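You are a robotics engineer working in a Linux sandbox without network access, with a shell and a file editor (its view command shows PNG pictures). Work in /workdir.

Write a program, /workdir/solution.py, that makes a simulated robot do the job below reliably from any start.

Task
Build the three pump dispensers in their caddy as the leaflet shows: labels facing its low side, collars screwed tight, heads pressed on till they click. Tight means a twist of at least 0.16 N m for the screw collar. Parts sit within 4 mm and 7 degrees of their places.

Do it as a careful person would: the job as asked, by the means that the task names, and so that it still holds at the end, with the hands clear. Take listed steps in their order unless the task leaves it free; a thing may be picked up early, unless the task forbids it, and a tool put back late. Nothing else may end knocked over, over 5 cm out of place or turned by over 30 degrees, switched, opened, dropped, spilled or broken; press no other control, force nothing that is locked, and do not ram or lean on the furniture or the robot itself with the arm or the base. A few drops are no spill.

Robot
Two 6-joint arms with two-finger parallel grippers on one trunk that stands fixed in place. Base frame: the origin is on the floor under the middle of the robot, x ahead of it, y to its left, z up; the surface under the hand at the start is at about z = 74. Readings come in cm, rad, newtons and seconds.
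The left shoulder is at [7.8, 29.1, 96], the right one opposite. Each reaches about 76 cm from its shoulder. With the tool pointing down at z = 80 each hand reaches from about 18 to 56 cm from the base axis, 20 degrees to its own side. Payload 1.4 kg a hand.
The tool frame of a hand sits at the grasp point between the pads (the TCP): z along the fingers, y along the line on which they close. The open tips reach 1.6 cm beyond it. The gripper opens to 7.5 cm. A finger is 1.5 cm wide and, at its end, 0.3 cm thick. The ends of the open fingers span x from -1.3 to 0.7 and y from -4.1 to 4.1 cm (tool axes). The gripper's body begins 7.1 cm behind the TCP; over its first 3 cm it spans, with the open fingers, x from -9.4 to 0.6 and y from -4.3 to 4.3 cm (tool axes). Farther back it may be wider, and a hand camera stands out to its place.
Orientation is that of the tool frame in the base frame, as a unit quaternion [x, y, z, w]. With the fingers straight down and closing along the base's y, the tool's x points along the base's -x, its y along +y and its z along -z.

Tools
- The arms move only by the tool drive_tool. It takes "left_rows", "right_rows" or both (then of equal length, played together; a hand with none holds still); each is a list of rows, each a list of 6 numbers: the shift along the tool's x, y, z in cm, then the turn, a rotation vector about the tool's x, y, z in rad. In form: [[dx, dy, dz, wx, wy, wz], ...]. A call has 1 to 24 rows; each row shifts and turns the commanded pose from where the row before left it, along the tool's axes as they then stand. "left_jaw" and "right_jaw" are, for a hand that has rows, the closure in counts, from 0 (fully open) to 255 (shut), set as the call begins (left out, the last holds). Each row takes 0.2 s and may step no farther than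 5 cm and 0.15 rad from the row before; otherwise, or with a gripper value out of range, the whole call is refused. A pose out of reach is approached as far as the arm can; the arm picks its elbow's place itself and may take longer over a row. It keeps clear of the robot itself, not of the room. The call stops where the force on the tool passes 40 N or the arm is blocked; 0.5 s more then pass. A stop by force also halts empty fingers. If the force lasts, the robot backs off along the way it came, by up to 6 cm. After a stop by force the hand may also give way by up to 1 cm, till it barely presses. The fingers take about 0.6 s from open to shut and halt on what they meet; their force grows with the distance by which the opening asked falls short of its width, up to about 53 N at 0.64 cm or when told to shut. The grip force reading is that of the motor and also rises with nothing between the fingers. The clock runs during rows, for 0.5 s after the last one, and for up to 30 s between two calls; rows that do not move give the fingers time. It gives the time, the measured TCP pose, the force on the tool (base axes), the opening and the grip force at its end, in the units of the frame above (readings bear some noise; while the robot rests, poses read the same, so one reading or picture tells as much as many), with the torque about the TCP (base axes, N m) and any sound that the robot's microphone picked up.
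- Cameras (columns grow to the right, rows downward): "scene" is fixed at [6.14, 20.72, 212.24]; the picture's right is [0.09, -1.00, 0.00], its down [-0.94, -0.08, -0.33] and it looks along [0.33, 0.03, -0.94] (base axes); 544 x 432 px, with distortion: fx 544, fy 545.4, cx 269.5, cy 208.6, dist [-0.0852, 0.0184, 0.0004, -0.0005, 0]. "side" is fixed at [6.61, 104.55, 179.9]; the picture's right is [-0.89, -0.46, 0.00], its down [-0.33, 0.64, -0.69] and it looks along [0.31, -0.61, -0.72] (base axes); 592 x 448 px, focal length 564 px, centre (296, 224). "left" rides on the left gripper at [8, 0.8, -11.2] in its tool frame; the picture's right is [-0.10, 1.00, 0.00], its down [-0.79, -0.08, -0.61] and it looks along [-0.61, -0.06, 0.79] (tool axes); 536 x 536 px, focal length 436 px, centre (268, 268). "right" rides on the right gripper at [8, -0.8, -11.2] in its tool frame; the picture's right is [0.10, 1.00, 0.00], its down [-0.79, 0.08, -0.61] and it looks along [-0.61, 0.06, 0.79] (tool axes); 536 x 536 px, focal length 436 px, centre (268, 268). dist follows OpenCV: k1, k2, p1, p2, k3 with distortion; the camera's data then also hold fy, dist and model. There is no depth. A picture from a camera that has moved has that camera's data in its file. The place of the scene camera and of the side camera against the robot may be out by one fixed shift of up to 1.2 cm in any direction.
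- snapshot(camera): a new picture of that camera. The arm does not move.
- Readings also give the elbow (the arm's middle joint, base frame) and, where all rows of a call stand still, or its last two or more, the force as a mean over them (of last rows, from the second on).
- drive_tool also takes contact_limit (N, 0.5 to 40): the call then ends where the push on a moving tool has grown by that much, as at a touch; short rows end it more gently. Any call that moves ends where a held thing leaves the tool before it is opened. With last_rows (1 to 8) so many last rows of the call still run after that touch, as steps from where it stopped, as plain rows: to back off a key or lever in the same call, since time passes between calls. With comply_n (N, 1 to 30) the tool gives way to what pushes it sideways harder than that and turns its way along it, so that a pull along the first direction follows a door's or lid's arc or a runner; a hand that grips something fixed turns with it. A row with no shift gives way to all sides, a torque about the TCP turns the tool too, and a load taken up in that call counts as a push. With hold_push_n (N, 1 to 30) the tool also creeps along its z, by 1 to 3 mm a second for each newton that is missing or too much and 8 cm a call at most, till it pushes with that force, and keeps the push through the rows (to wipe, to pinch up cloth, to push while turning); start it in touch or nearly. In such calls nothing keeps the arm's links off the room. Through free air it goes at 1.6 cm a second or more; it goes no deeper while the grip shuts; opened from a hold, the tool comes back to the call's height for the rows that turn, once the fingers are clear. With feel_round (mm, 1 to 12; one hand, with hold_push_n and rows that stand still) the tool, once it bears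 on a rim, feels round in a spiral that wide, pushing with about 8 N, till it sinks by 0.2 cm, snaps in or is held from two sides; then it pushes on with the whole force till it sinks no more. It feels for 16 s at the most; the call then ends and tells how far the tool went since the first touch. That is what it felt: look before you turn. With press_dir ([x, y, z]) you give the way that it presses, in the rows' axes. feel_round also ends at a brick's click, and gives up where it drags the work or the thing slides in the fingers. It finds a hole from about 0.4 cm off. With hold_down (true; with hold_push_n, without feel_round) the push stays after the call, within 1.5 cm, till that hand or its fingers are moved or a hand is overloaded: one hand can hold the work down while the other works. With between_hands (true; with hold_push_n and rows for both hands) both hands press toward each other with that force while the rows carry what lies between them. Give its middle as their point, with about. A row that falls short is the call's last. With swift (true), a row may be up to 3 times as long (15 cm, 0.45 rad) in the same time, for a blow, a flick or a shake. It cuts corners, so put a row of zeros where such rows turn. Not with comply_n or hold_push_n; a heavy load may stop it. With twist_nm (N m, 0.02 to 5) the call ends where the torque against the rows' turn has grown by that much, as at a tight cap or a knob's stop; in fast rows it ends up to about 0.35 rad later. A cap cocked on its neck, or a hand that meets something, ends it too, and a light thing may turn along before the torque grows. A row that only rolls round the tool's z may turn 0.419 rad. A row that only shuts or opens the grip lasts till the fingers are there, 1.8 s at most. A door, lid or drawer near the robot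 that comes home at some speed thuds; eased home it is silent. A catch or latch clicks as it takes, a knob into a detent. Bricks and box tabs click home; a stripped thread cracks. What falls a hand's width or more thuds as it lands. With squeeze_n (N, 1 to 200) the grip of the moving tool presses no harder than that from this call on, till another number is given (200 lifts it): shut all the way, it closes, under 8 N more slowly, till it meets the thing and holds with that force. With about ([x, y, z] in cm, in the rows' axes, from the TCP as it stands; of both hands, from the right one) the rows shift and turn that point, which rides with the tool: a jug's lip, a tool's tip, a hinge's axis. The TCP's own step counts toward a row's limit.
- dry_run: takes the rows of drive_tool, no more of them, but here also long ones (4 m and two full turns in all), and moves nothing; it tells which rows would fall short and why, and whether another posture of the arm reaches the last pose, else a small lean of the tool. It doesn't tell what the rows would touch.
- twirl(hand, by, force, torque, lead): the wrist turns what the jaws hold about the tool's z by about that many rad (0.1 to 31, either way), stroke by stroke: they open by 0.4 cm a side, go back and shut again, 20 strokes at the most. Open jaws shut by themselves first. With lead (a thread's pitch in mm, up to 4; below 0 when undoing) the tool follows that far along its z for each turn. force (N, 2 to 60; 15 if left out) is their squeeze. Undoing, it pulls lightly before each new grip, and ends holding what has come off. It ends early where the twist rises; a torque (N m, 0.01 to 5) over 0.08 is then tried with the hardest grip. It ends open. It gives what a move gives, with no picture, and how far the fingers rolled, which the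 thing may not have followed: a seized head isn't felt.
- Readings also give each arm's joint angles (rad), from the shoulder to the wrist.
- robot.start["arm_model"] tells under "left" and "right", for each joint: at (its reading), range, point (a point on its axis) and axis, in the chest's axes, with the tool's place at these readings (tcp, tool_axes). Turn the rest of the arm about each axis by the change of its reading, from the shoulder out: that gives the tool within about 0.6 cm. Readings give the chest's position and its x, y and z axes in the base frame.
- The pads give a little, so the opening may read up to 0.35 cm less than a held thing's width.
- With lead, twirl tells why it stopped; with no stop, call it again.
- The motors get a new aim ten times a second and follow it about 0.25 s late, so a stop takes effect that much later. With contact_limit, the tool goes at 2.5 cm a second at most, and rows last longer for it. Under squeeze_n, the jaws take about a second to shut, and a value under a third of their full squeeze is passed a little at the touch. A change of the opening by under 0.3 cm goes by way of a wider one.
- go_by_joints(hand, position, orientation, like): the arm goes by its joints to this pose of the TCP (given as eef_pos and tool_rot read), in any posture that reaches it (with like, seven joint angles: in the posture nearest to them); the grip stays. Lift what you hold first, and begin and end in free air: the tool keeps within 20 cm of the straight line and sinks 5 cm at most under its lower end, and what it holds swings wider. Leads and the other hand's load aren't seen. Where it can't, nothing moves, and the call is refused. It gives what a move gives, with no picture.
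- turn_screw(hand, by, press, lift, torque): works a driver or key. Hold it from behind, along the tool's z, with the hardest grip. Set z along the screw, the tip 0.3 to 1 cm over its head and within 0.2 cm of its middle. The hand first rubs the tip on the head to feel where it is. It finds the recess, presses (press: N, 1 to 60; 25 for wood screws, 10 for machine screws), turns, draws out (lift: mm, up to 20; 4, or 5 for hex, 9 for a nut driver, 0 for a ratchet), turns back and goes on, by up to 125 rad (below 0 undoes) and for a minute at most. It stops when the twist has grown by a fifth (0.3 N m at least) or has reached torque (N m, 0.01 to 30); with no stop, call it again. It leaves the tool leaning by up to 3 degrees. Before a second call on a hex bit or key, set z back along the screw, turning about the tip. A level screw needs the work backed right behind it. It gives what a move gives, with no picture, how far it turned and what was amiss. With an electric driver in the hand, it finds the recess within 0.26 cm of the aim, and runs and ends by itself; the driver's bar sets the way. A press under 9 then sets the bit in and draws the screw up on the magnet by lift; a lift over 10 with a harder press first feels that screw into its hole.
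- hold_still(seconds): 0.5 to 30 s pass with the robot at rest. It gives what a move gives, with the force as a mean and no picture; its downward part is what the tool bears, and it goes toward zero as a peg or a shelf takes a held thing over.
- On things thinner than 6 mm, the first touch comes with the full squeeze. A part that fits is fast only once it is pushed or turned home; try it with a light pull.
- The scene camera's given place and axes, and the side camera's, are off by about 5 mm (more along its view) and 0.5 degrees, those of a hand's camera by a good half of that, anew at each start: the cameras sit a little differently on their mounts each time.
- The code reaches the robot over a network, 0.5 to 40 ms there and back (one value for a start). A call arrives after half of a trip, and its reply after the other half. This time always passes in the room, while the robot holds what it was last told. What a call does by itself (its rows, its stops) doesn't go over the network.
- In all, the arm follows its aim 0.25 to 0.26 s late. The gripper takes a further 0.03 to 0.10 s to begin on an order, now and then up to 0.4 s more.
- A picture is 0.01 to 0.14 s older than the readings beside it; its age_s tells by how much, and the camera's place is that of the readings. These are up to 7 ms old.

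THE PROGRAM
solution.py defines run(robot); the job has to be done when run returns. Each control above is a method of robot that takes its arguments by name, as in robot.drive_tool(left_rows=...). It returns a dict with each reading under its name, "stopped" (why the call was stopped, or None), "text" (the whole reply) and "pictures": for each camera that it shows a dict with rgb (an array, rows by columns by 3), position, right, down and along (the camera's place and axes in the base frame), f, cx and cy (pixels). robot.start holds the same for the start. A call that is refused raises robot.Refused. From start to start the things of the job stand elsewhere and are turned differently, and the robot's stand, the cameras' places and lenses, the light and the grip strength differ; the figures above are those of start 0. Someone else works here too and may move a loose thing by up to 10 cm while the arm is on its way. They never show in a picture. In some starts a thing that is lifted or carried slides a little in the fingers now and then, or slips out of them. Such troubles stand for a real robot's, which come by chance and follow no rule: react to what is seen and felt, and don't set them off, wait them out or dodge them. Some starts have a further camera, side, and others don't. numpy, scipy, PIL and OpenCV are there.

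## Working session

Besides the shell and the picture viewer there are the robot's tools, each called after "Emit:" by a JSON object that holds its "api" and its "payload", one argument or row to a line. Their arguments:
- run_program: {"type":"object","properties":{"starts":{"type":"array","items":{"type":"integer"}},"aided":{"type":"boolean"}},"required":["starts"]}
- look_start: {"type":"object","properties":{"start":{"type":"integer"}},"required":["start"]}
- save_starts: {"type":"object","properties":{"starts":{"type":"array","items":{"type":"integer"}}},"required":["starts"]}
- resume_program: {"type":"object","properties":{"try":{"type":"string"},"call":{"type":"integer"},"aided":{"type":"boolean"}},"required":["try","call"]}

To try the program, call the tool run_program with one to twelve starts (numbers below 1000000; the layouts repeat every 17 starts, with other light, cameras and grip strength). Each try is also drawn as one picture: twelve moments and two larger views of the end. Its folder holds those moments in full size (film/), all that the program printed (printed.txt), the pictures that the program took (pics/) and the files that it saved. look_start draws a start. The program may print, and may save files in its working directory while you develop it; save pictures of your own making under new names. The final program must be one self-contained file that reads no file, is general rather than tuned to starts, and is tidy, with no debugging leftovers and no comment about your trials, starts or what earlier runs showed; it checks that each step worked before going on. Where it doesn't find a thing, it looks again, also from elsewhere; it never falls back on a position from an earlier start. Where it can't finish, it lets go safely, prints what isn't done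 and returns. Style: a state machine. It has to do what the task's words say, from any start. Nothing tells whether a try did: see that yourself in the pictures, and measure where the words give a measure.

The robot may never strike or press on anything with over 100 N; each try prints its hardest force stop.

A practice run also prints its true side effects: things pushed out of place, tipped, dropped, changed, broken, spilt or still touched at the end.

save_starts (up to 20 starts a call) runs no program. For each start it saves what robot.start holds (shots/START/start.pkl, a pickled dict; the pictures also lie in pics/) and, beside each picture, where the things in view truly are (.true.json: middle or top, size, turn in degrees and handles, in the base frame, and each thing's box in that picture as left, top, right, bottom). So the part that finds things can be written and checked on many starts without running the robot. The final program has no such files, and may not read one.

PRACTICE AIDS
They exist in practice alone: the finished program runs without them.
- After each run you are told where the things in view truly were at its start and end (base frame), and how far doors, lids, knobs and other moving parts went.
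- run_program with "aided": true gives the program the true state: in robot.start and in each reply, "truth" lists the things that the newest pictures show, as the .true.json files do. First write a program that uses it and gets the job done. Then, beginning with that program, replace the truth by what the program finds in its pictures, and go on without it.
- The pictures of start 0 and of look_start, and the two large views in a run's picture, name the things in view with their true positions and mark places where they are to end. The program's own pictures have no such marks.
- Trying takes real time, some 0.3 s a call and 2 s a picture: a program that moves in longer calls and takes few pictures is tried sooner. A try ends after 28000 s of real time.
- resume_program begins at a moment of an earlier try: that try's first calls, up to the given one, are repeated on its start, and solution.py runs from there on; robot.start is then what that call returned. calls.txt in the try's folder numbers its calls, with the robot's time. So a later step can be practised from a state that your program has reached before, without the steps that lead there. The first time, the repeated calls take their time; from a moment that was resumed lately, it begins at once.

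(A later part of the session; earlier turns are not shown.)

```bash
cd /workdir; ls; ls src dev tmp runs; wc -l src/*.py; cat mk.sh; cat dev/hooks.py
```

```text
dev
mk.sh
pics
runs
shots
solution.py
src
start0
tmp
dev:
ex1.py
ex2.py
ex3.py
ex4.py
ex_base.py
hooks.py
kin0.py
vis0.py
x1.py
x2.py

runs:
002_start1
003_start0
004_start11
004_start12
004_start2
005_start19
006_start2
006_start5
007_start2
007_start5
008_start12
008_start13
009_start12
010_start12
011_start12
012_start12
013_start0
013_start13
013_start7
013_start8
014_start0
014_start1
014_start13
014_start3
014_start7
014_start8
015_start1
015_start10
015_start12
015_start13
015_start3
015_start5
015_start8
015_start9

src:
p1_geometry.py
p2_shapes.py
p3_vision.py
p4_belief.py
p5_world.py
p6_motion.py
p7_plans.py
p8_task.py

tmp:
L.sh
a.txt
arm1.py
arm2.py
b.txt
c11.png
c12.png
c2.png
cal1.py
cal11.pkl
cal12.pkl
cal2.pkl
cal2.py
ck.py
crop.py
dims.py
e1.py
ed.py
errfit.py
ev1.txt
ev2.txt
events.py
fing.py
geo.py
ims.pkl
lay.py
leaf0.png
lib.py
logs.py
m.png
m1.png
m2.png
m3.png
mont.py
o1.txt
o2.txt
plot.py
r1.pkl
r2.pkl
rec.py
rect.py
replay.py
serv.py
sol_mod.py
stiff.py
t_block.py
t_cmap.py
t_detect.py
t_faces.py
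t_far.py
t_fitshape.py
t_held.py
t_lag.py
t_maps.py
t_plan.py
t_prof.py
t_recon.py
t_rel.py
t_replay.py
t_resid.py
t_route.py
t_seal.py
t_show.py
t_trials.py
views.pkl
   182 src/p1_geometry.py
   126 src/p2_shapes.py
   198 src/p3_vision.py
   238 src/p4_belief.py
   489 src/p5_world.py
   322 src/p6_motion.py
   265 src/p7_plans.py
   581 src/p8_task.py
  2401 total
#!/bin/bash
# usage: mk.sh [extra files]  -> development build
cd /workdir; cat src/p*.py dev/hooks.py "$@" > solution.py; python -m py_compile solution.py && rm -rf __pycache__


# ================================================================ development hooks
import os, pickle, time, traceback, sys, gzip
np.set_printoptions(precision=2, suppress=True, linewidth=200)
_KIND = {'neck seal': 'seal', 'screw collar': 'collar', 'pump head': 'head', 'caddy': 'caddy', 'pump': 'pump', **{c + ' bottle': c for c in COLOURS}}
class _D: log = None; n = 0; looks = 0; truth = None; t = 0; replies = []; t0 = time.time(); builder = None; overlays = True; prints = 0; depth = 0; events = None
def say(*a):
    print('[%d %.0fs]' % (_D.n, time.time() - _D.t0), *a, file=_D.log, flush=True)
class Proxy:
    def __init__(s, robot): s.robot = robot; s.start = robot.start; s.Refused = robot.Refused
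    def __getstate__(s): return dict(start=s.start)
    def __getattr__(s, name):
        if name.startswith('__') or name == 'robot': raise AttributeError(name)
        def call(**k):
            r = getattr(s.robot, name)(**k); _D.n += 1
            _D.truth = r.get('truth', _D.truth)
            pics = {c: {**p, 'rgb': cv2.imencode('.png', p['rgb'])[1]} for c, p in (r.get('pictures') or {}).items()}
            pickle.dump((name, k, {**r, 'pictures': pics}), _D.rec); _D.rec.flush()
            if name != 'snapshot':
                odd = [l for l in r['text'].split('\n') if not l.startswith(('left', 'right', 't:', 'chest', 'truth', 'stops so far', 'heard: none'))]
                if odd or r['stopped']: say('TEXT', r['stopped'], odd)
            return r
        return call
def true_parts():
    out = []
    for t in _D.truth or []:
        if t['name'] in _KIND: out.append((_KIND[t['name']], np.array(t['centre'], float), t.get('yaw', 0), t.get('tilt', 0)))
    return out
_MID = {'seal': (0, 0, .64), 'pump': (0, 0, -3.6), 'caddy': (0, 0, 3.1), 'collar': (0, 0, 1.1), 'head': (0, -1.55, 1.1)}
def versus(t):
    c = apply(t.T, _MID.get(t.kind, (0, 0, 6.1))); o = [a for a in true_parts() if a[0] == t.kind]
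    if not o: return '%s %s' % (t.kind, c)
    k, p, yaw, tilt = min(o, key=lambda a: norm(a[1] - c))
    return '%s true %s yaw %s tilt %s err %s dyaw %.1f lean %.1f' % (t.kind, p, yaw, tilt, c - p, math.degrees(wrap(yaw_of(t.T) - math.radians(yaw), t.shape.period or 1e-9)), math.degrees(lean_of(t.T)))
def overlay(world, name, pic):
    kept = dict(world.table_colours); st = Study(world, name, pic); world.table_colours = kept; im = pic['rgb'][:, :, ::-1].copy(); v = st.view
    for s in st.sight([t for t in world.things if t.located]):
        u = v.project(apply(s.thing.T, s.points)); e, c = st.photo.edges(s.thing.shape.colour, u, s.normals, 2.5)
        for a, ee, cc in zip(np.round(u).astype(int), e, c):
            if 0 <= a[1] < im.shape[0] and 0 <= a[0] < im.shape[1]: im[a[1], a[0]] = (0, 255, 0) if cc > .3 and abs(ee) < 1.5 else (0, 0, 255)
    return im
_look = World.look
def look(self, name, picture=None, *a, **k):
    picture = picture or self.robot.snapshot(camera=name)['pictures'][name]
    t0 = time.process_time(); st = _look(self, name, picture, *a, **k); q = st.qualities
    say('look', name, '%.1fs' % (time.process_time() - t0), ' '.join('%s%.2f' % (t.kind[:3], v) for t, v in q.items() if name in SIDES or v < .5), *['MISS ' + t.kind for t in st.missing], *['v%s%.1f' % (t.kind[:3], t.votes) for t in q if t.kind in AMBIGUITIES and t.votes < 4 and name in SIDES])
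    b = _D.builder
    if b and b.plan and b.plan.part and _D.truth and name in SIDES and b.job and b.state.__name__ not in ('choose', 'search'):
        say('     ', versus(b.plan.part), 'Q%.2f/%.2f' % (q.get(b.plan.part, -1), st.shares.get(b.plan.part, -1)), held(b.plan.part))
        if b.plan.place.anchor and b.state.__name__ not in ('approach', 'grasp'): say('     ', versus(b.plan.place.anchor))
    if _D.overlays:
        im = overlay(self, name, picture); cv2.putText(im, '%d %s' % (_D.n, b.state.__name__ if b else ''), (4, 16), 0, .55, (255, 0, 255), 2)
        cv2.imwrite('o%04d_%s.jpg' % (_D.n, name), im, [cv2.IMWRITE_JPEG_QUALITY, 92])
    return st
def held(t):
    if not isinstance(t.parent, Tool): return ''
    e = t.belief.x[t.cells]; return 'inhand %s %s' % (e[:3], np.degrees(e[3:]).round(1))
World.look = look
_stand = World.stand
def stand(self, thing, T):
    was = thing.p if thing.located else None; _stand(self, thing, T)
    if _D.n > 0: say('  STAND from', was, versus(thing))
World.stand = stand
_print = print
def print(*a, **k):
    if 'file' not in k:
        if sys.exc_info()[0] not in (None, Setback): say(traceback.format_exc())
        say('PRINT', *a); a = ('[%d]' % _D.n, *a)
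        b = _D.builder
        if b and b.plan and b.plan.part and _D.truth: say('     ', versus(b.plan.part))
        _D.prints += 1
        if not str(a[1]).startswith(('Not done', 'All three', 'Trace')): return
        a = (str(a)[:150], 'setbacks', _D.prints - 1)
    _print(*a, **k)
_settle = Arm.settle
def settle(self, goal, point, slack, *a, **k):
    n = _D.n; e = _settle(self, goal, point, slack, *a, **k)
    say('  settle %d calls err %.2f' % (_D.n - n, e), apply(self.tool.T, point) - apply(goal, point)); return e
Arm.settle = settle
_jaws = Arm.jaws
def jaws(self, *a, **k):
    r = _jaws(self, *a, **k); say('  jaws', a, self.tool.opening, self.reply[self.side + '_grip_force']); return r
Arm.jaws = jaws
def status(arm, tag=''):
    r = arm.reply; b = _D.builder
    say('  st', tag, 'F', r.get(arm.side + '_mean force', r[arm.side + '_force']), 'M', r[arm.side + '_moment'], 'lag', np.round(1e3 * (arm.aim - arm.tool.q)).astype(int), 'open', arm.tool.opening, 'off %.2f %.2f' % b.offset() if b.plan and b.plan.part else '', 'turned %.2f' % b.job.turned if b.job and b.job.turned else '')
_work = Arm.work
def work(self, path, *a, **k):
    r = _work(self, path, *a, **k); status(self); return r
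Arm.work = work
def checkpoint(b):
    with gzip.open('c%04d_%s.pkl' % (_D.n, b.state.__name__), 'wb', 1) as f:
        start = b.world.robot.start
        b.world.robot.start = {**start, 'pictures': {c: {**p, 'rgb': np.zeros_like(p['rgb'])} for c, p in start['pictures'].items()}}
        pickle.dump(b, f); b.world.robot.start = start
class _U(pickle.Unpickler):
    def find_class(s, m, n): return globals()[n] if n in globals() and not m.startswith(('numpy', 'builtins', 'scipy')) else super().find_class(m, n)
def restore(path, robot):
    b = _U(gzip.open(path)).load(); b.world.robot.robot = robot; b.world.robot.Refused = robot.Refused
    _D.n = int(os.path.basename(path)[1:5]); return b
def _register():
    import types
    if __name__ not in sys.modules or getattr(sys.modules[__name__], 'Builder', None) is not Builder:
        m = types.ModuleType(__name__); m.__dict__.update(globals()); sys.modules[__name__] = m
def traced(b):
    name = b.state.__name__
    if name == 'screw': return
    if name in ('choose', 'approach', 'align', 'recover', 'take_collar', 'thread', 'enter', 'press', 'drag', 'square', 'verify'):
        try: checkpoint(b)
        except Exception as e: say('no checkpoint', repr(e))
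    say('==', name, b.job or '', *((b.plan.arm.side, 'cost %.2f tilt %.0f' % (b.plan.cost, math.degrees(math.atan2(math.hypot(*b.plan.grip[:2, 2]), -b.plan.grip[2, 2])) * np.sign(-b.plan.grip[2, 0] or 1)), b.plan.part.p, '' if b.plan.place.anchor else 'RELAY %s' % b.plan.place.T[:3, 3]) if name == 'approach' else ()), (b.strokes.arm.side, np.round(b.strokes[2:], 2)) if name == 'square' else '')
def _ident(t): return None if t is None else t.side if isinstance(t, Tool) else _D.builder.world.things.index(t)
def _record(cls, name, make):
    f = getattr(cls, name)
    def g(self, *a, **k):
        if _D.depth == 0 and (_D.builder or name == 'update'):
            pickle.dump((_D.n, _D.builder.state.__name__ if _D.builder else 'init', name, *make(self, *a, **k)), _D.events); _D.events.flush()
        _D.depth += 1
        try: return f(self, *a, **k)
        finally: _D.depth -= 1
    setattr(cls, name, g)
_record(Tool, 'update', lambda s, q, lag, o: (s.side, q, lag, o))
_record(World, 'look', lambda s, name, picture=None, seek=False: (name, picture is not None, seek))
_record(World, 'lose', lambda s, t: (_ident(t),))
_record(World, 'take', lambda s, t, tool, grip: (_ident(t), tool.side, grip))
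_record(Thing, 'loosen', lambda s, d: (_ident(s), d))
_record(Thing, 'attach', lambda s, p, d: (_ident(s), _ident(p), d))
_record(Thing, 'put', lambda s, p, T, d: (_ident(s), _ident(p), T, d, s.T, None))
RESUME = None
LIMIT = 14
def stop_at(b): return b.setbacks >= LIMIT or _D.n > 950
def resumed(b): pass
def run(robot):
    _register(); _D.log = open('log.txt', 'w'); _D.rec = open('rec.pkl', 'wb'); _D.events = open('events.pkl', 'wb'); _D.truth = robot.start.get('truth'); _D.t0 = time.time()
    pickle.dump(dict(robot.start), _D.rec)
    try:
        b = _D.builder = restore(RESUME, robot) if RESUME else Builder(Proxy(robot))
        resumed(b)
        while b.state and not stop_at(b):
            traced(b)
            b.step()
        b.report()
    except Exception:
        say(traceback.format_exc()); print(traceback.format_exc()[-400:])
    try: checkpoint(b)
    except Exception: pass
    say('END cpu %.0f' % time.process_time())
```

```bash
cd /workdir; cat src/p8*.py
```

```text
# -------------------------------------------------------------------------------------- task

LET_GO, SEATED = spread(.15, .15, .02, .04), spread(.05, .03, .004, .02)
PITCH, THREAD, FREE_RUN = .3, .6, 11.7
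SNUG, TIGHT = .09, .27
PATIENCE = 16


class Job:
    """One part of the leaflet's list and the pocket that it belongs to."""

    def __init__(self, kind, pocket):
        self.kind, self.pocket, self.spec = kind, pocket, PARTS[kind]
        self.part, self.done, self.attempts, self.misfits = None, False, 0, 0
        self.turned, self.idle_twists, self.snug_at = 0., [], None

    def __str__(self):
        bottle = COLOURS[self.pocket] + ' bottle'
        return bottle if self.kind in COLOURS else '%s of the %s' % (self.kind, bottle)


class Builder:
    """The state machine. Each state is a method that gives the next one."""

    def __init__(self, robot):
        self.world = world = World(robot)
        self.arms = [Arm(world, side) for side in SIDES]
        for arm, other in zip(self.arms, self.arms[::-1]):
            arm.other = other
            arm.read(robot.start)
        self.caddy = world.one('caddy')
        self.jobs = [Job(kind or colour, pocket) for kind in (None, 'seal', 'pump', 'collar', 'head')
                     for pocket, colour in enumerate(COLOURS)]
        self.job = self.plan = self.strokes = self.heading = self.way_out = self.unsearched = None
        self.state, self.setbacks = self.begin, 0

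    def step(self):
        try:
            self.state = self.state()
        except (Setback, self.world.robot.Refused, ValueError, ArithmeticError) as setback:
            print('%s: %s' % (self.job or 'start', setback))
            self.setbacks += 1
            if self.setbacks == 4 * PATIENCE:
                for job in self.jobs:
                    job.attempts = 2 * PATIENCE
            self.state = self.recover if self.setbacks < 5 * PATIENCE else None

    # ---- looking

    def rest(self, arm):
        if norm(arm.tool.q - REST) > .2:
            arm.travel(REST)

    def overview(self):
        """Looks through the fixed cameras."""
        for name in self.world.cameras:
            if name not in SIDES:
                self.world.look(name, seek=not all(thing.located for thing in self.world.things))

    def view(self, points, distance, thing=None):
        """Looks at some points with the hand that sees them best. Gives the study, if any."""
        (_, q), arm = min(((best_view(arm, points, distance, thing), arm) for arm in self.arms),
                          key=lambda offer: offer[0][0])
        if q is None:
            return None
        if thing:
            thing.viewpoints.append(arm.view_from(q).p)
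        if Room(arm).clearance(q[None], arm.balls())[0] < FAR - .1:
            self.rest(arm.other)
        try:
            arm.travel(q)
        except Setback:
            self.rest(arm.other)
            arm.travel(q)
        return self.world.look(arm.side, seek=not all(t.located for t in self.world.things))

    def examine(self, thing):
        """Looks at a thing from new sides until it is clear how it stands, or that it's gone."""
        misses = 0
        for _ in range(5):
            points = apply(thing.T, thing.shape.points[::1 + len(thing.shape.points) // 40])
            study = self.view(points, 24 + thing.shape.radius, thing)
            if study and thing in study.clear and not thing.ambiguous:
                return
            misses += bool(study and thing in study.missing)
            if misses == 2:
                self.world.lose(thing)
            if not thing.located:
                break
        raise Setback('got no clear view of the %s' % thing.kind)

    def has_moved(self, arm, *things):
        """Looks with a hand's camera. Tells if one of these things isn't where it was."""
        before = [thing.middle for thing in things]
        study = self.world.look(arm.side)
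        return any(thing in study.missing or not thing.located or norm(thing.middle - middle) > 2
                   for thing, middle in zip(things, before))

    def loose_parts(self):
        return [t for t in self.world.all(self.job.kind) if t.located and not t.fitted]

    def begin(self):
        pictures = self.world.robot.start['pictures']
        for name in sorted(pictures):
            self.world.look(name, pictures[name], seek=name not in SIDES)
        return self.survey

    def survey(self):
        for arm in self.arms:
            self.rest(arm)
        self.overview()
        for thing in (self.caddy, self.world.one('rack'), *map(self.world.one, COLOURS)):
            if thing.located and (thing.ambiguous or thing.kind == 'rack'):
                self.examine(thing)
        return self.choose

    def search(self):
        """Goes over the table with the hands' cameras, from where the thing was last known."""
        world = self.world
        if self.caddy.located and self.loose_parts():
            self.unsearched = None
            return self.choose
        if self.unsearched is None:
            lost = [t for t in world.all(self.job.kind) if not t.located and t.p.any()]
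            hint = lost[0].p if lost else (40, 10, TABLE)
            spots = table_spots(world, 5., 16)
            self.unsearched = spots[np.argsort(norm((spots - hint)[:, :2], axis=1))]
            world.tumbled.update([self.job.kind] * bool(self.job.attempts > 1))
        spots = self.unsearched
        if not len(spots):
            self.unsearched, self.job.attempts = None, self.job.attempts + PATIENCE // 3
            raise Setback('found nothing to go on with')
        self.unsearched = spots[1:]
        study = self.view(spots[norm(spots - spots[0], axis=1) < 9] + UP, 30)
        if study:
            seen = ~study.scenery(study.bodies).hides(spots + UP, None)
            seen &= study.view.inside(study.view.project(spots), 30) & (study.view.depth(spots) < 60)
            self.unsearched = spots[~seen & (norm(spots - spots[0], axis=1) > 6)]
        return self.search

    # ---- planning

    def pending(self):
        """The first job that is still to do, unless an earlier one of its bottle has failed."""
        failed = {job.pocket for job in self.jobs if not job.done and job.attempts >= PATIENCE}
        return next((job for job in self.jobs if not job.done and job.pocket not in failed), None)

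    def goal(self, kind):
        """Where a part of this kind belongs in the pocket of the job."""
        pocket, spec = self.job.pocket, PARTS[kind]
        if kind in COLOURS:
            return Place(self.caddy, shift((POCKETS[pocket], 0, CADDY_FLOOR)), spec.entry)
        bottle = self.world.one(COLOURS[pocket])
        yaw = yaw_of(self.caddy.T) - yaw_of(bottle.T)
        return Place(bottle, standing(spec.seat * UP, yaw), spec.entry)

    def misplacement(self, part):
        """A part's pose in the frame of its place, in the nearest turn that looks alike."""
        error = inverse(self.goal(part.kind).T) @ part.T
        period = {'head': 2 * math.pi}.get(part.kind, math.pi if part.kind in COLOURS else 1e-6)
        return error @ standing((0, 0, 0), wrap(yaw_of(error), period) - yaw_of(error))

    def sits(self, part):
        error = self.misplacement(part)
        return (not part.doubted and not isinstance(part.parent, Tool) and norm(error[:2, 3]) < .33
                and abs(error[2, 3]) < .35 and lean_of(error) < .1 and abs(yaw_of(error)) < .085)

    def choose(self):
        held = next((arm.load for arm in self.arms if arm.load), None)
        if held and held.fitted and self.job.attempts < PATIENCE + 3:
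            self.job.attempts += 1
            return self.align
        self.job = job = self.pending()
        if held and not (job and job.kind == held.kind):
            return self.put_aside
        if not job:
            return self.finish
        job.attempts += 1
        if job.part:
            return self.take_collar
        if not held:
            self.overview()
        parts = [held] if held else self.loose_parts()
        if not self.caddy.located or not parts:
            return self.search
        unclear = [t for t in (self.caddy, *parts) if t is not held and (t.ambiguous or t.doubted)]
        if unclear:
            self.examine(unclear[0])
            return self.choose
        for part in parts:
            if job.kind != 'head' and self.sits(part):
                return self.accept(part)
        self.plan = self.best_plan(parts)
        if not self.plan.arm:
            raise Setback('no hand can take it')
        return self.align if held else self.approach

    def best_plan(self, parts):
        """Fits a part directly if that is easy enough, else by way of the table, else drags it."""
        arms, goal = self.arms, self.goal(self.job.kind)
        places = {arm: place_costs(arm, parts[0], goal) for arm in arms}
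        picks = {part: {arm: pick_costs(arm, part) for arm in arms} for part in parts}
        plan = cheapest(best_carry(arm, part, picks[part][arm], goal, places[arm])
                        for arm in arms for part in parts)
        if isinstance(parts[0].parent, Tool) and self.job.misfits % 6 == 5:
            plan = plan._replace(cost=plan.cost + 30)
        if plan.cost > 7:
            plan = cheapest([plan, *(plan_relay(arms, part, picks[part], goal, places) for part in parts)])
        if not plan.arm:
            plan = cheapest(plan_drag(arm, part) for arm in arms for part in parts if not part.parent)
        return plan

    def put_aside(self):
        arm = next(arm for arm in self.arms if arm.load)
        part, picks = arm.load, pick_costs(arm, arm.load)
        self.plan = cheapest(best_carry(arm, part, picks, place, place_costs(arm, part, place))
                             for place in relay_places(self.world, part, Place(None, part.T, 0.)))
        if not self.plan.arm:
            raise Setback('found no place to put the %s down' % part.kind)
        return self.align

    # ---- fetching

    def reach(self, arm, part, grip, opening):
        """Brings a hand near a grip. Tells if the part is still there."""
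        self.rest(arm.other)
        arm.jaws(opening)
        arm.travel(arm.tool.joints_for(withdrawn(part.T @ grip)))
        part.loosen(spread(.05, 0, 0, .01))
        return not self.has_moved(arm, part)

    def close_in(self, arm, part, grip):
        """Lines the open hand up with a grip by sight, and moves onto it."""
        near = grip @ shift((0, 0, -1.5))
        self.way_out = arm, withdrawn(part.T @ grip)
        arm.glide(part.T @ near)
        arm.settle(part.T @ near, PAD, spread(.3, .5, .03, .05), 2)
        if self.has_moved(arm, part):
            raise Setback('the %s is no longer where it was' % part.kind)
        arm.glide(part.T @ grip, .7)
        arm.settle(part.T @ grip, PAD, spread(.15, .14, .025, .05), 5)

    def pinch(self, arm, part):
        spec = PARTS[part.kind]
        arm.jaws(0, spec.squeeze)
        if not .6 * spec.width < arm.tool.opening < spec.width + .6:
            part.doubted = True
            raise Setback('the fingers did not close on the %s' % part.kind)

    def approach(self):
        _, arm, part, grip, place = self.plan
        dragging = place.entry == 0
        if not self.reach(arm, part, grip, 0 if dragging else PARTS[part.kind].width + WIDE):
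            return self.choose
        return self.drag if dragging else self.grasp

    def grasp(self):
        _, arm, part, grip, _ = self.plan
        tool, lift = arm.tool, lift_of(part)
        part.failures += 1
        self.close_in(arm, part, grip)
        self.pinch(arm, part)
        self.world.take(part, tool, grip)
        part.failures -= 1
        self.way_out = arm, raised(tool.T, lift)
        arm.glide(self.way_out[1], 1.)
        self.way_out = None
        self.world.look(arm.side)
        return self.align

    def drag(self):
        _, arm, part, grip, place = self.plan
        tool, move = arm.tool, place.T[:3, 3] - part.p
        self.way_out = arm, withdrawn(part.T @ grip)
        for height, slack in ((1.5, .4), (.5, .15)):
            arm.glide(raised(part.T @ grip, height))
            arm.settle(raised(part.T @ grip, height), FINGERTIP, spread(slack, .3, .06, .1), 3)
            self.world.look(arm.side)
        start, tip = part.T @ grip, apply(part.T @ grip, FINGERTIP)
        path = tool.joints_for(np.array([shift(share * move) @ start for share in np.linspace(0, 1, 20)]))
        arm.work([path[0], *(path + arm.strain(tip, 3))])
        part.put(None, shift((apply(tool.T, FINGERTIP) - tip) * (1, 1, 0)) @ part.T, ON_TABLE)
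        self.world.tumbled.add(part.kind)
        self.leave(arm)
        self.world.look(arm.side)
        return self.choose

    def leave(self, arm):
        self.way_out = arm, withdrawn(arm.tool.T)
        arm.glide(self.way_out[1])
        self.way_out = None

    # ---- fitting

    @property
    def spec(self):
        return PARTS[self.plan.part.kind]

    @property
    def foot(self):
        """The lowest point of the part's axis, in the frame of the hand that holds it."""
        return apply(self.plan.part.local(), self.plan.part.shape.bottom * UP)

    def carried_to(self, height):
        """The tool's pose that puts the part in the hand at a height over its place."""
        return raised(self.plan.place.T, height) @ inverse(self.plan.part.local())

    def offset(self):
        """How far the foot of the part is beside its place, and how far above it."""
        part, place = self.plan.part, self.plan.place
        error = apply(part.T, part.shape.bottom * UP) - apply(place.T, part.shape.bottom * UP)
        return norm(error[:2]), error[2]

    def guess(self, play):
        """A shift to another side after each misfit, in case the sight is out by about the play."""
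        angle = 2.4 * self.job.misfits
        return shift(play * (self.job.misfits > 1) * np.array([math.cos(angle), math.sin(angle), 0]))

    def line_up(self, goal, leeway, tries):
        """Brings the foot of the part to a goal, and the part upright."""
        slack = spread(.055, .15, .02, .025 if self.plan.part.shape.period else .3)
        return self.plan.arm.settle(goal, self.foot, leeway * slack, tries)

    def lower(self, height, push=0.):
        """Lowers the part to a height over its place, and pushes if it is held up."""
        arm = self.plan.arm
        path = arm.line(self.carried_to(height), .4)
        strain = arm.strain(self.plan.part.p, push)
        arm.work([*path, *(path[-1] + share * strain for share in (.3, .6, 1) if push)])

    def misfit(self, reason):
        self.job.misfits += 1
        return Setback(reason)

    def place_has_moved(self):
        _, arm, _, _, place = self.plan
        self.caddy.loosen(spread(.08, 0, 0, .004))
        if place.anchor is not self.caddy:
            place.anchor.loosen(spread(.05, 0, 0, .02))
        self.caddy.doubted = self.has_moved(arm, place.anchor)
        return self.caddy.doubted

    def align(self):
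        """Carries the part over its place. It looks at that first if it can't from above it."""
        _, arm, _, _, place = self.plan
        self.rest(arm.other)
        hover = arm.tool.joints_for(self.carried_to(place.entry + HOVER))
        if not place.anchor:
            arm.travel(hover)
            self.world.look(arm.side, seek=True)
            return self.set_down
        if place.anchor is not self.caddy:
            shoulder = apply(place.anchor.T, ring(9.5, 2.5)[::5])
            view = arm.view_from(hover)
            if not view.inside(view.project(shoulder)).all():
                _, posture = best_view(arm, shoulder, 18, near=hover)
                arm.travel(hover if posture is None else posture)
                if self.place_has_moved():
                    return self.choose
        arm.travel(arm.tool.joints_for(self.carried_to(place.entry + HOVER)))
        if self.place_has_moved():
            return self.choose
        self.way_out = arm, self.carried_to(place.entry + HOVER)
        arm.glide(self.carried_to(place.entry + .8), .8)
        self.world.look(arm.side)
        return self.thread if place.entry > self.spec.snug else self.enter

    def thread(self):
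        """Leads the part down the stretch where it has play."""
        arm, (*_, entry, snug, _) = self.plan.arm, self.spec
        self.line_up(self.guess(.3) @ self.carried_to(entry + .5), 2, 5)
        for height in sorted({max(entry - 2.2, snug + .8), snug + .8}, reverse=True):
            self.lower(height)
            self.world.look(arm.side)
            beside, above = self.offset()
            if beside > .9 or above > height + .9:
                raise self.misfit('it missed its way in')
        return self.enter

    def enter(self):
        """Lines the part up closely, just over where its play ends, and sinks it in gently."""
        arm, snug = self.plan.arm, self.spec.snug
        tool = arm.tool
        for tries in (4, 7):
            q = tool.joints_for(self.guess(.09) @ self.carried_to(snug))
            self.line_up(tool.pose_at(q - .35 * arm.sinking(apply(tool.T, self.foot))), 1, tries)
            if tries == 4:
                self.world.look(arm.side)
        for _ in range(2):
            rest = self.offset()[1] - max(snug - .5, -.2)
            move = rest * arm.sinking(apply(tool.T, self.foot))
            arm.work([tool.q + share * move for share in (.3, .6, 1)])
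            if self.offset()[1] < max(snug - .35, .2):
                break
        if self.plan.part.kind == 'head':
            return self.press
        if self.offset()[1] > max(snug - .28, .35):
            raise self.misfit('it caught on the rim')
        return self.seat if self.spec.push else self.release

    def seat(self):
        self.lower(0, self.spec.push)
        if self.offset()[1] > .4:
            raise self.misfit('it did not go all the way in')
        return self.release

    def press(self):
        """Pushes a head onto its stem, harder and harder, until it clicks."""
        arm = self.plan.arm
        arm.sounds = ''
        for push in np.arange(5, self.spec.push + 1, 5):
            self.lower(np.clip(self.offset()[1], 0, .8), push)
            if 'snap' in arm.sounds or 'click' in arm.sounds:
                return self.release
            if push > 12 and self.offset()[1] > 1:
                break
        raise self.misfit('it did not click')

    def set_down(self):
        self.way_out = self.plan.arm, self.plan.arm.tool.T
        self.lower(0, 2)
        if self.offset()[1] < -.7:
            raise Setback('the table is not where it should be')
        return self.release

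    def release(self):
        _, arm, part, _, place = self.plan
        arm.relax()
        if place.anchor:
            part.attach(place.anchor, LET_GO)
            part.anchor[2, 3] = place.local[2, 3]
            self.world.let_go = part
        else:
            part.put(None, shift((part.p - place.T[:3, 3]) * (1, 1, 0)) @ place.T,
                     ON_TABLE * .3 if place.T[2, 2] > .99 else FALLEN)
            self.world.tumbled.update([part.kind] * bool(place.T[2, 2] < .99))
        part.doubted, part.viewpoints = True, []
        self.way_out = arm, withdrawn(arm.tool.T)
        arm.jaws(arm.tool.opening + NARROW)
        self.leave(arm)
        self.world.look(arm.side)
        return self.verify if place.anchor else self.choose

    def verify(self):
        """Checks by sight that the part sits in its place. A head that has clicked stays on."""
        part = self.plan.part
        if part.doubted:
            self.examine(part)
        if not self.sits(part) and part.kind != 'head':
            raise self.misfit('the %s does not sit in its place' % part.kind)
        return self.accept(part)

    def accept(self, part):
        job, place = self.job, self.goal(part.kind)
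        beside = self.misplacement(part)[:3, 3] * (1, 1, 0) * (part.kind in COLOURS)
        yaw = yaw_of(inverse(place.T) @ part.T)
        part.put(place.anchor, place.local @ standing(beside, yaw), SEATED)
        part.fitted, job.part, job.done = True, job.part or part, part.kind != 'collar'
        self.world.let_go, job.misfits = None, 0
        return self.choose

    # ---- screwing

    def round_collar(self, heading):
        return standing(self.job.part.p) @ grips('collar', heading, self.strokes.tilt + 0 * heading)

    def hand_heading(self):
        T = self.strokes.arm.tool.T
        return self.heading + wrap(math.atan2(-T[0, 1], T[1, 1]) - self.heading)

    def take_collar(self):
        collar = self.job.part
        self.strokes = strokes = min((plan_strokes(arm, collar) for arm in self.arms),
                                     key=lambda plan: plan.cost)
        if math.isinf(strokes.cost):
            raise Setback('no hand can turn it')
        grip = inverse(collar.T) @ self.round_collar(strokes.first)
        if not self.reach(strokes.arm, collar, grip, self.job.spec.width + NARROW):
            self.examine(collar)
            return self.choose
        self.close_in(strokes.arm, collar, grip)
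        self.pinch(strokes.arm, collar)
        self.heading = strokes.first
        return self.screw

    def swing_back(self):
        """Lets go of the collar and takes it again at the start of the stroke."""
        collar, (_, arm, _, first, _) = self.job.part, self.strokes
        arm.relax()
        arm.jaws(self.job.spec.width + NARROW)
        headings = np.linspace(self.heading, first, 2 + int((first - self.heading) / .13))
        arm.follow(arm.tool.joints_for(self.round_collar(headings[1:])))
        collar.parent.loosen(spread(.05, 0, 0, .06))
        self.caddy.loosen(spread(.1, 0, 0, .01))
        self.world.look(arm.side)
        arm.settle(self.round_collar(first), PAD, spread(.17, .17, .035, .2), 4)
        self.pinch(arm, collar)
        self.heading = first
        return self.screw

    def screw(self):
        """Turns the collar briskly while it runs free, and then by small steps until it's tight.

        Toward the end the hand presses down, so that the caddy doesn't turn along.
        """
        job, (_, arm, _, first, last) = self.job, self.strokes
        collar, room = job.part, self.heading - last
        brisk = job.turned < FREE_RUN - .15 and job.snug_at is None
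        if room < .03 or not brisk and job.turned < FREE_RUN + .1 and room < min(1.4, first - last - .3):
            return self.swing_back
        step = min(room, FREE_RUN - job.turned if brisk else .14 if job.snug_at is None else .05)
        headings = np.linspace(self.heading, self.heading - step, 2 + int(step / .14))[1:]
        path = arm.tool.joints_for(self.round_collar(headings)) + arm.strain(collar.p, 3 if brisk else 13)
        before = self.hand_heading()
        stopped = arm.work(path, **({'twist_nm': .25} if brisk else {}))
        self.heading -= step
        job.turned += before - self.hand_heading()
        if stopped:
            self.heading = self.hand_heading()
        collar.anchor[2, 3] = job.spec.seat - min(PITCH * job.turned / (2 * math.pi), THREAD)
        self.way_out = arm, withdrawn(arm.tool.T)
        twist = arm.reply[arm.side + '_moment'][2]
        rise = twist - np.median(job.idle_twists[-3:] or [.05])
        if rise < SNUG or brisk and not stopped:
            job.idle_twists += [twist] * (job.snug_at is None)
        elif job.snug_at is None:
            job.snug_at = job.turned
        if rise > TIGHT and not brisk:
            return self.square
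        if job.turned > (2 * FREE_RUN if job.snug_at is None else job.snug_at + 1):
            job.snug_at, job.turned = None, FREE_RUN
            raise Setback('it turns without getting tight')
        return self.screw

    def square(self):
        """The bottle went along as far as its pocket lets it: it is put back by its collar."""
        arm, bottle = self.strokes.arm, self.job.part.parent
        arm.relax()
        self.caddy.loosen(spread(.3, 0, 0, .03))
        bottle.loosen(spread(.15, 0, .01, .1))
        self.world.look(arm.side)
        place = self.goal(bottle.kind)
        turned = yaw_of(inverse(place.T) @ bottle.T) - yaw_of(self.misplacement(bottle))
        self.plan = Plan(0, arm, bottle, None, place._replace(local=place.local @ standing((0, 0, 0), turned)))
        bottle.attach(arm.tool, IN_HAND)
        self.way_out = arm, self.carried_to(place.entry + HOVER)
        return self.enter

    # ---- setbacks and the end

    def recover(self):
        """Takes a hand out of a tight spot. It lets go of anything that it isn't carrying."""
        if self.way_out:
            (arm, way_out), self.way_out = self.way_out, None
            part, place = self.plan.part, self.plan.place
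            if not part.located and place.anchor and norm((part.p - place.T[:3, 3])[:2]) < 1:
                part.put(place.anchor, place.local, LET_GO)
                part.doubted, self.world.let_go = True, part
            arm.relax()
            if not arm.load:
                arm.jaws(max(arm.tool.opening, PARTS[self.job.kind].width + NARROW))
            arm.glide(way_out, 1.)
        return self.choose

    def finish(self):
        for arm in self.arms:
            self.rest(arm)
        return None

    def report(self):
        undone = [str(job) for job in self.jobs if not job.done]
        print('Not done: %s.' % ', '.join(undone) if undone else 'All three dispensers are built.')


def run(robot):
    builder = Builder(robot)
    while builder.state:
        builder.step()
    builder.report()
```

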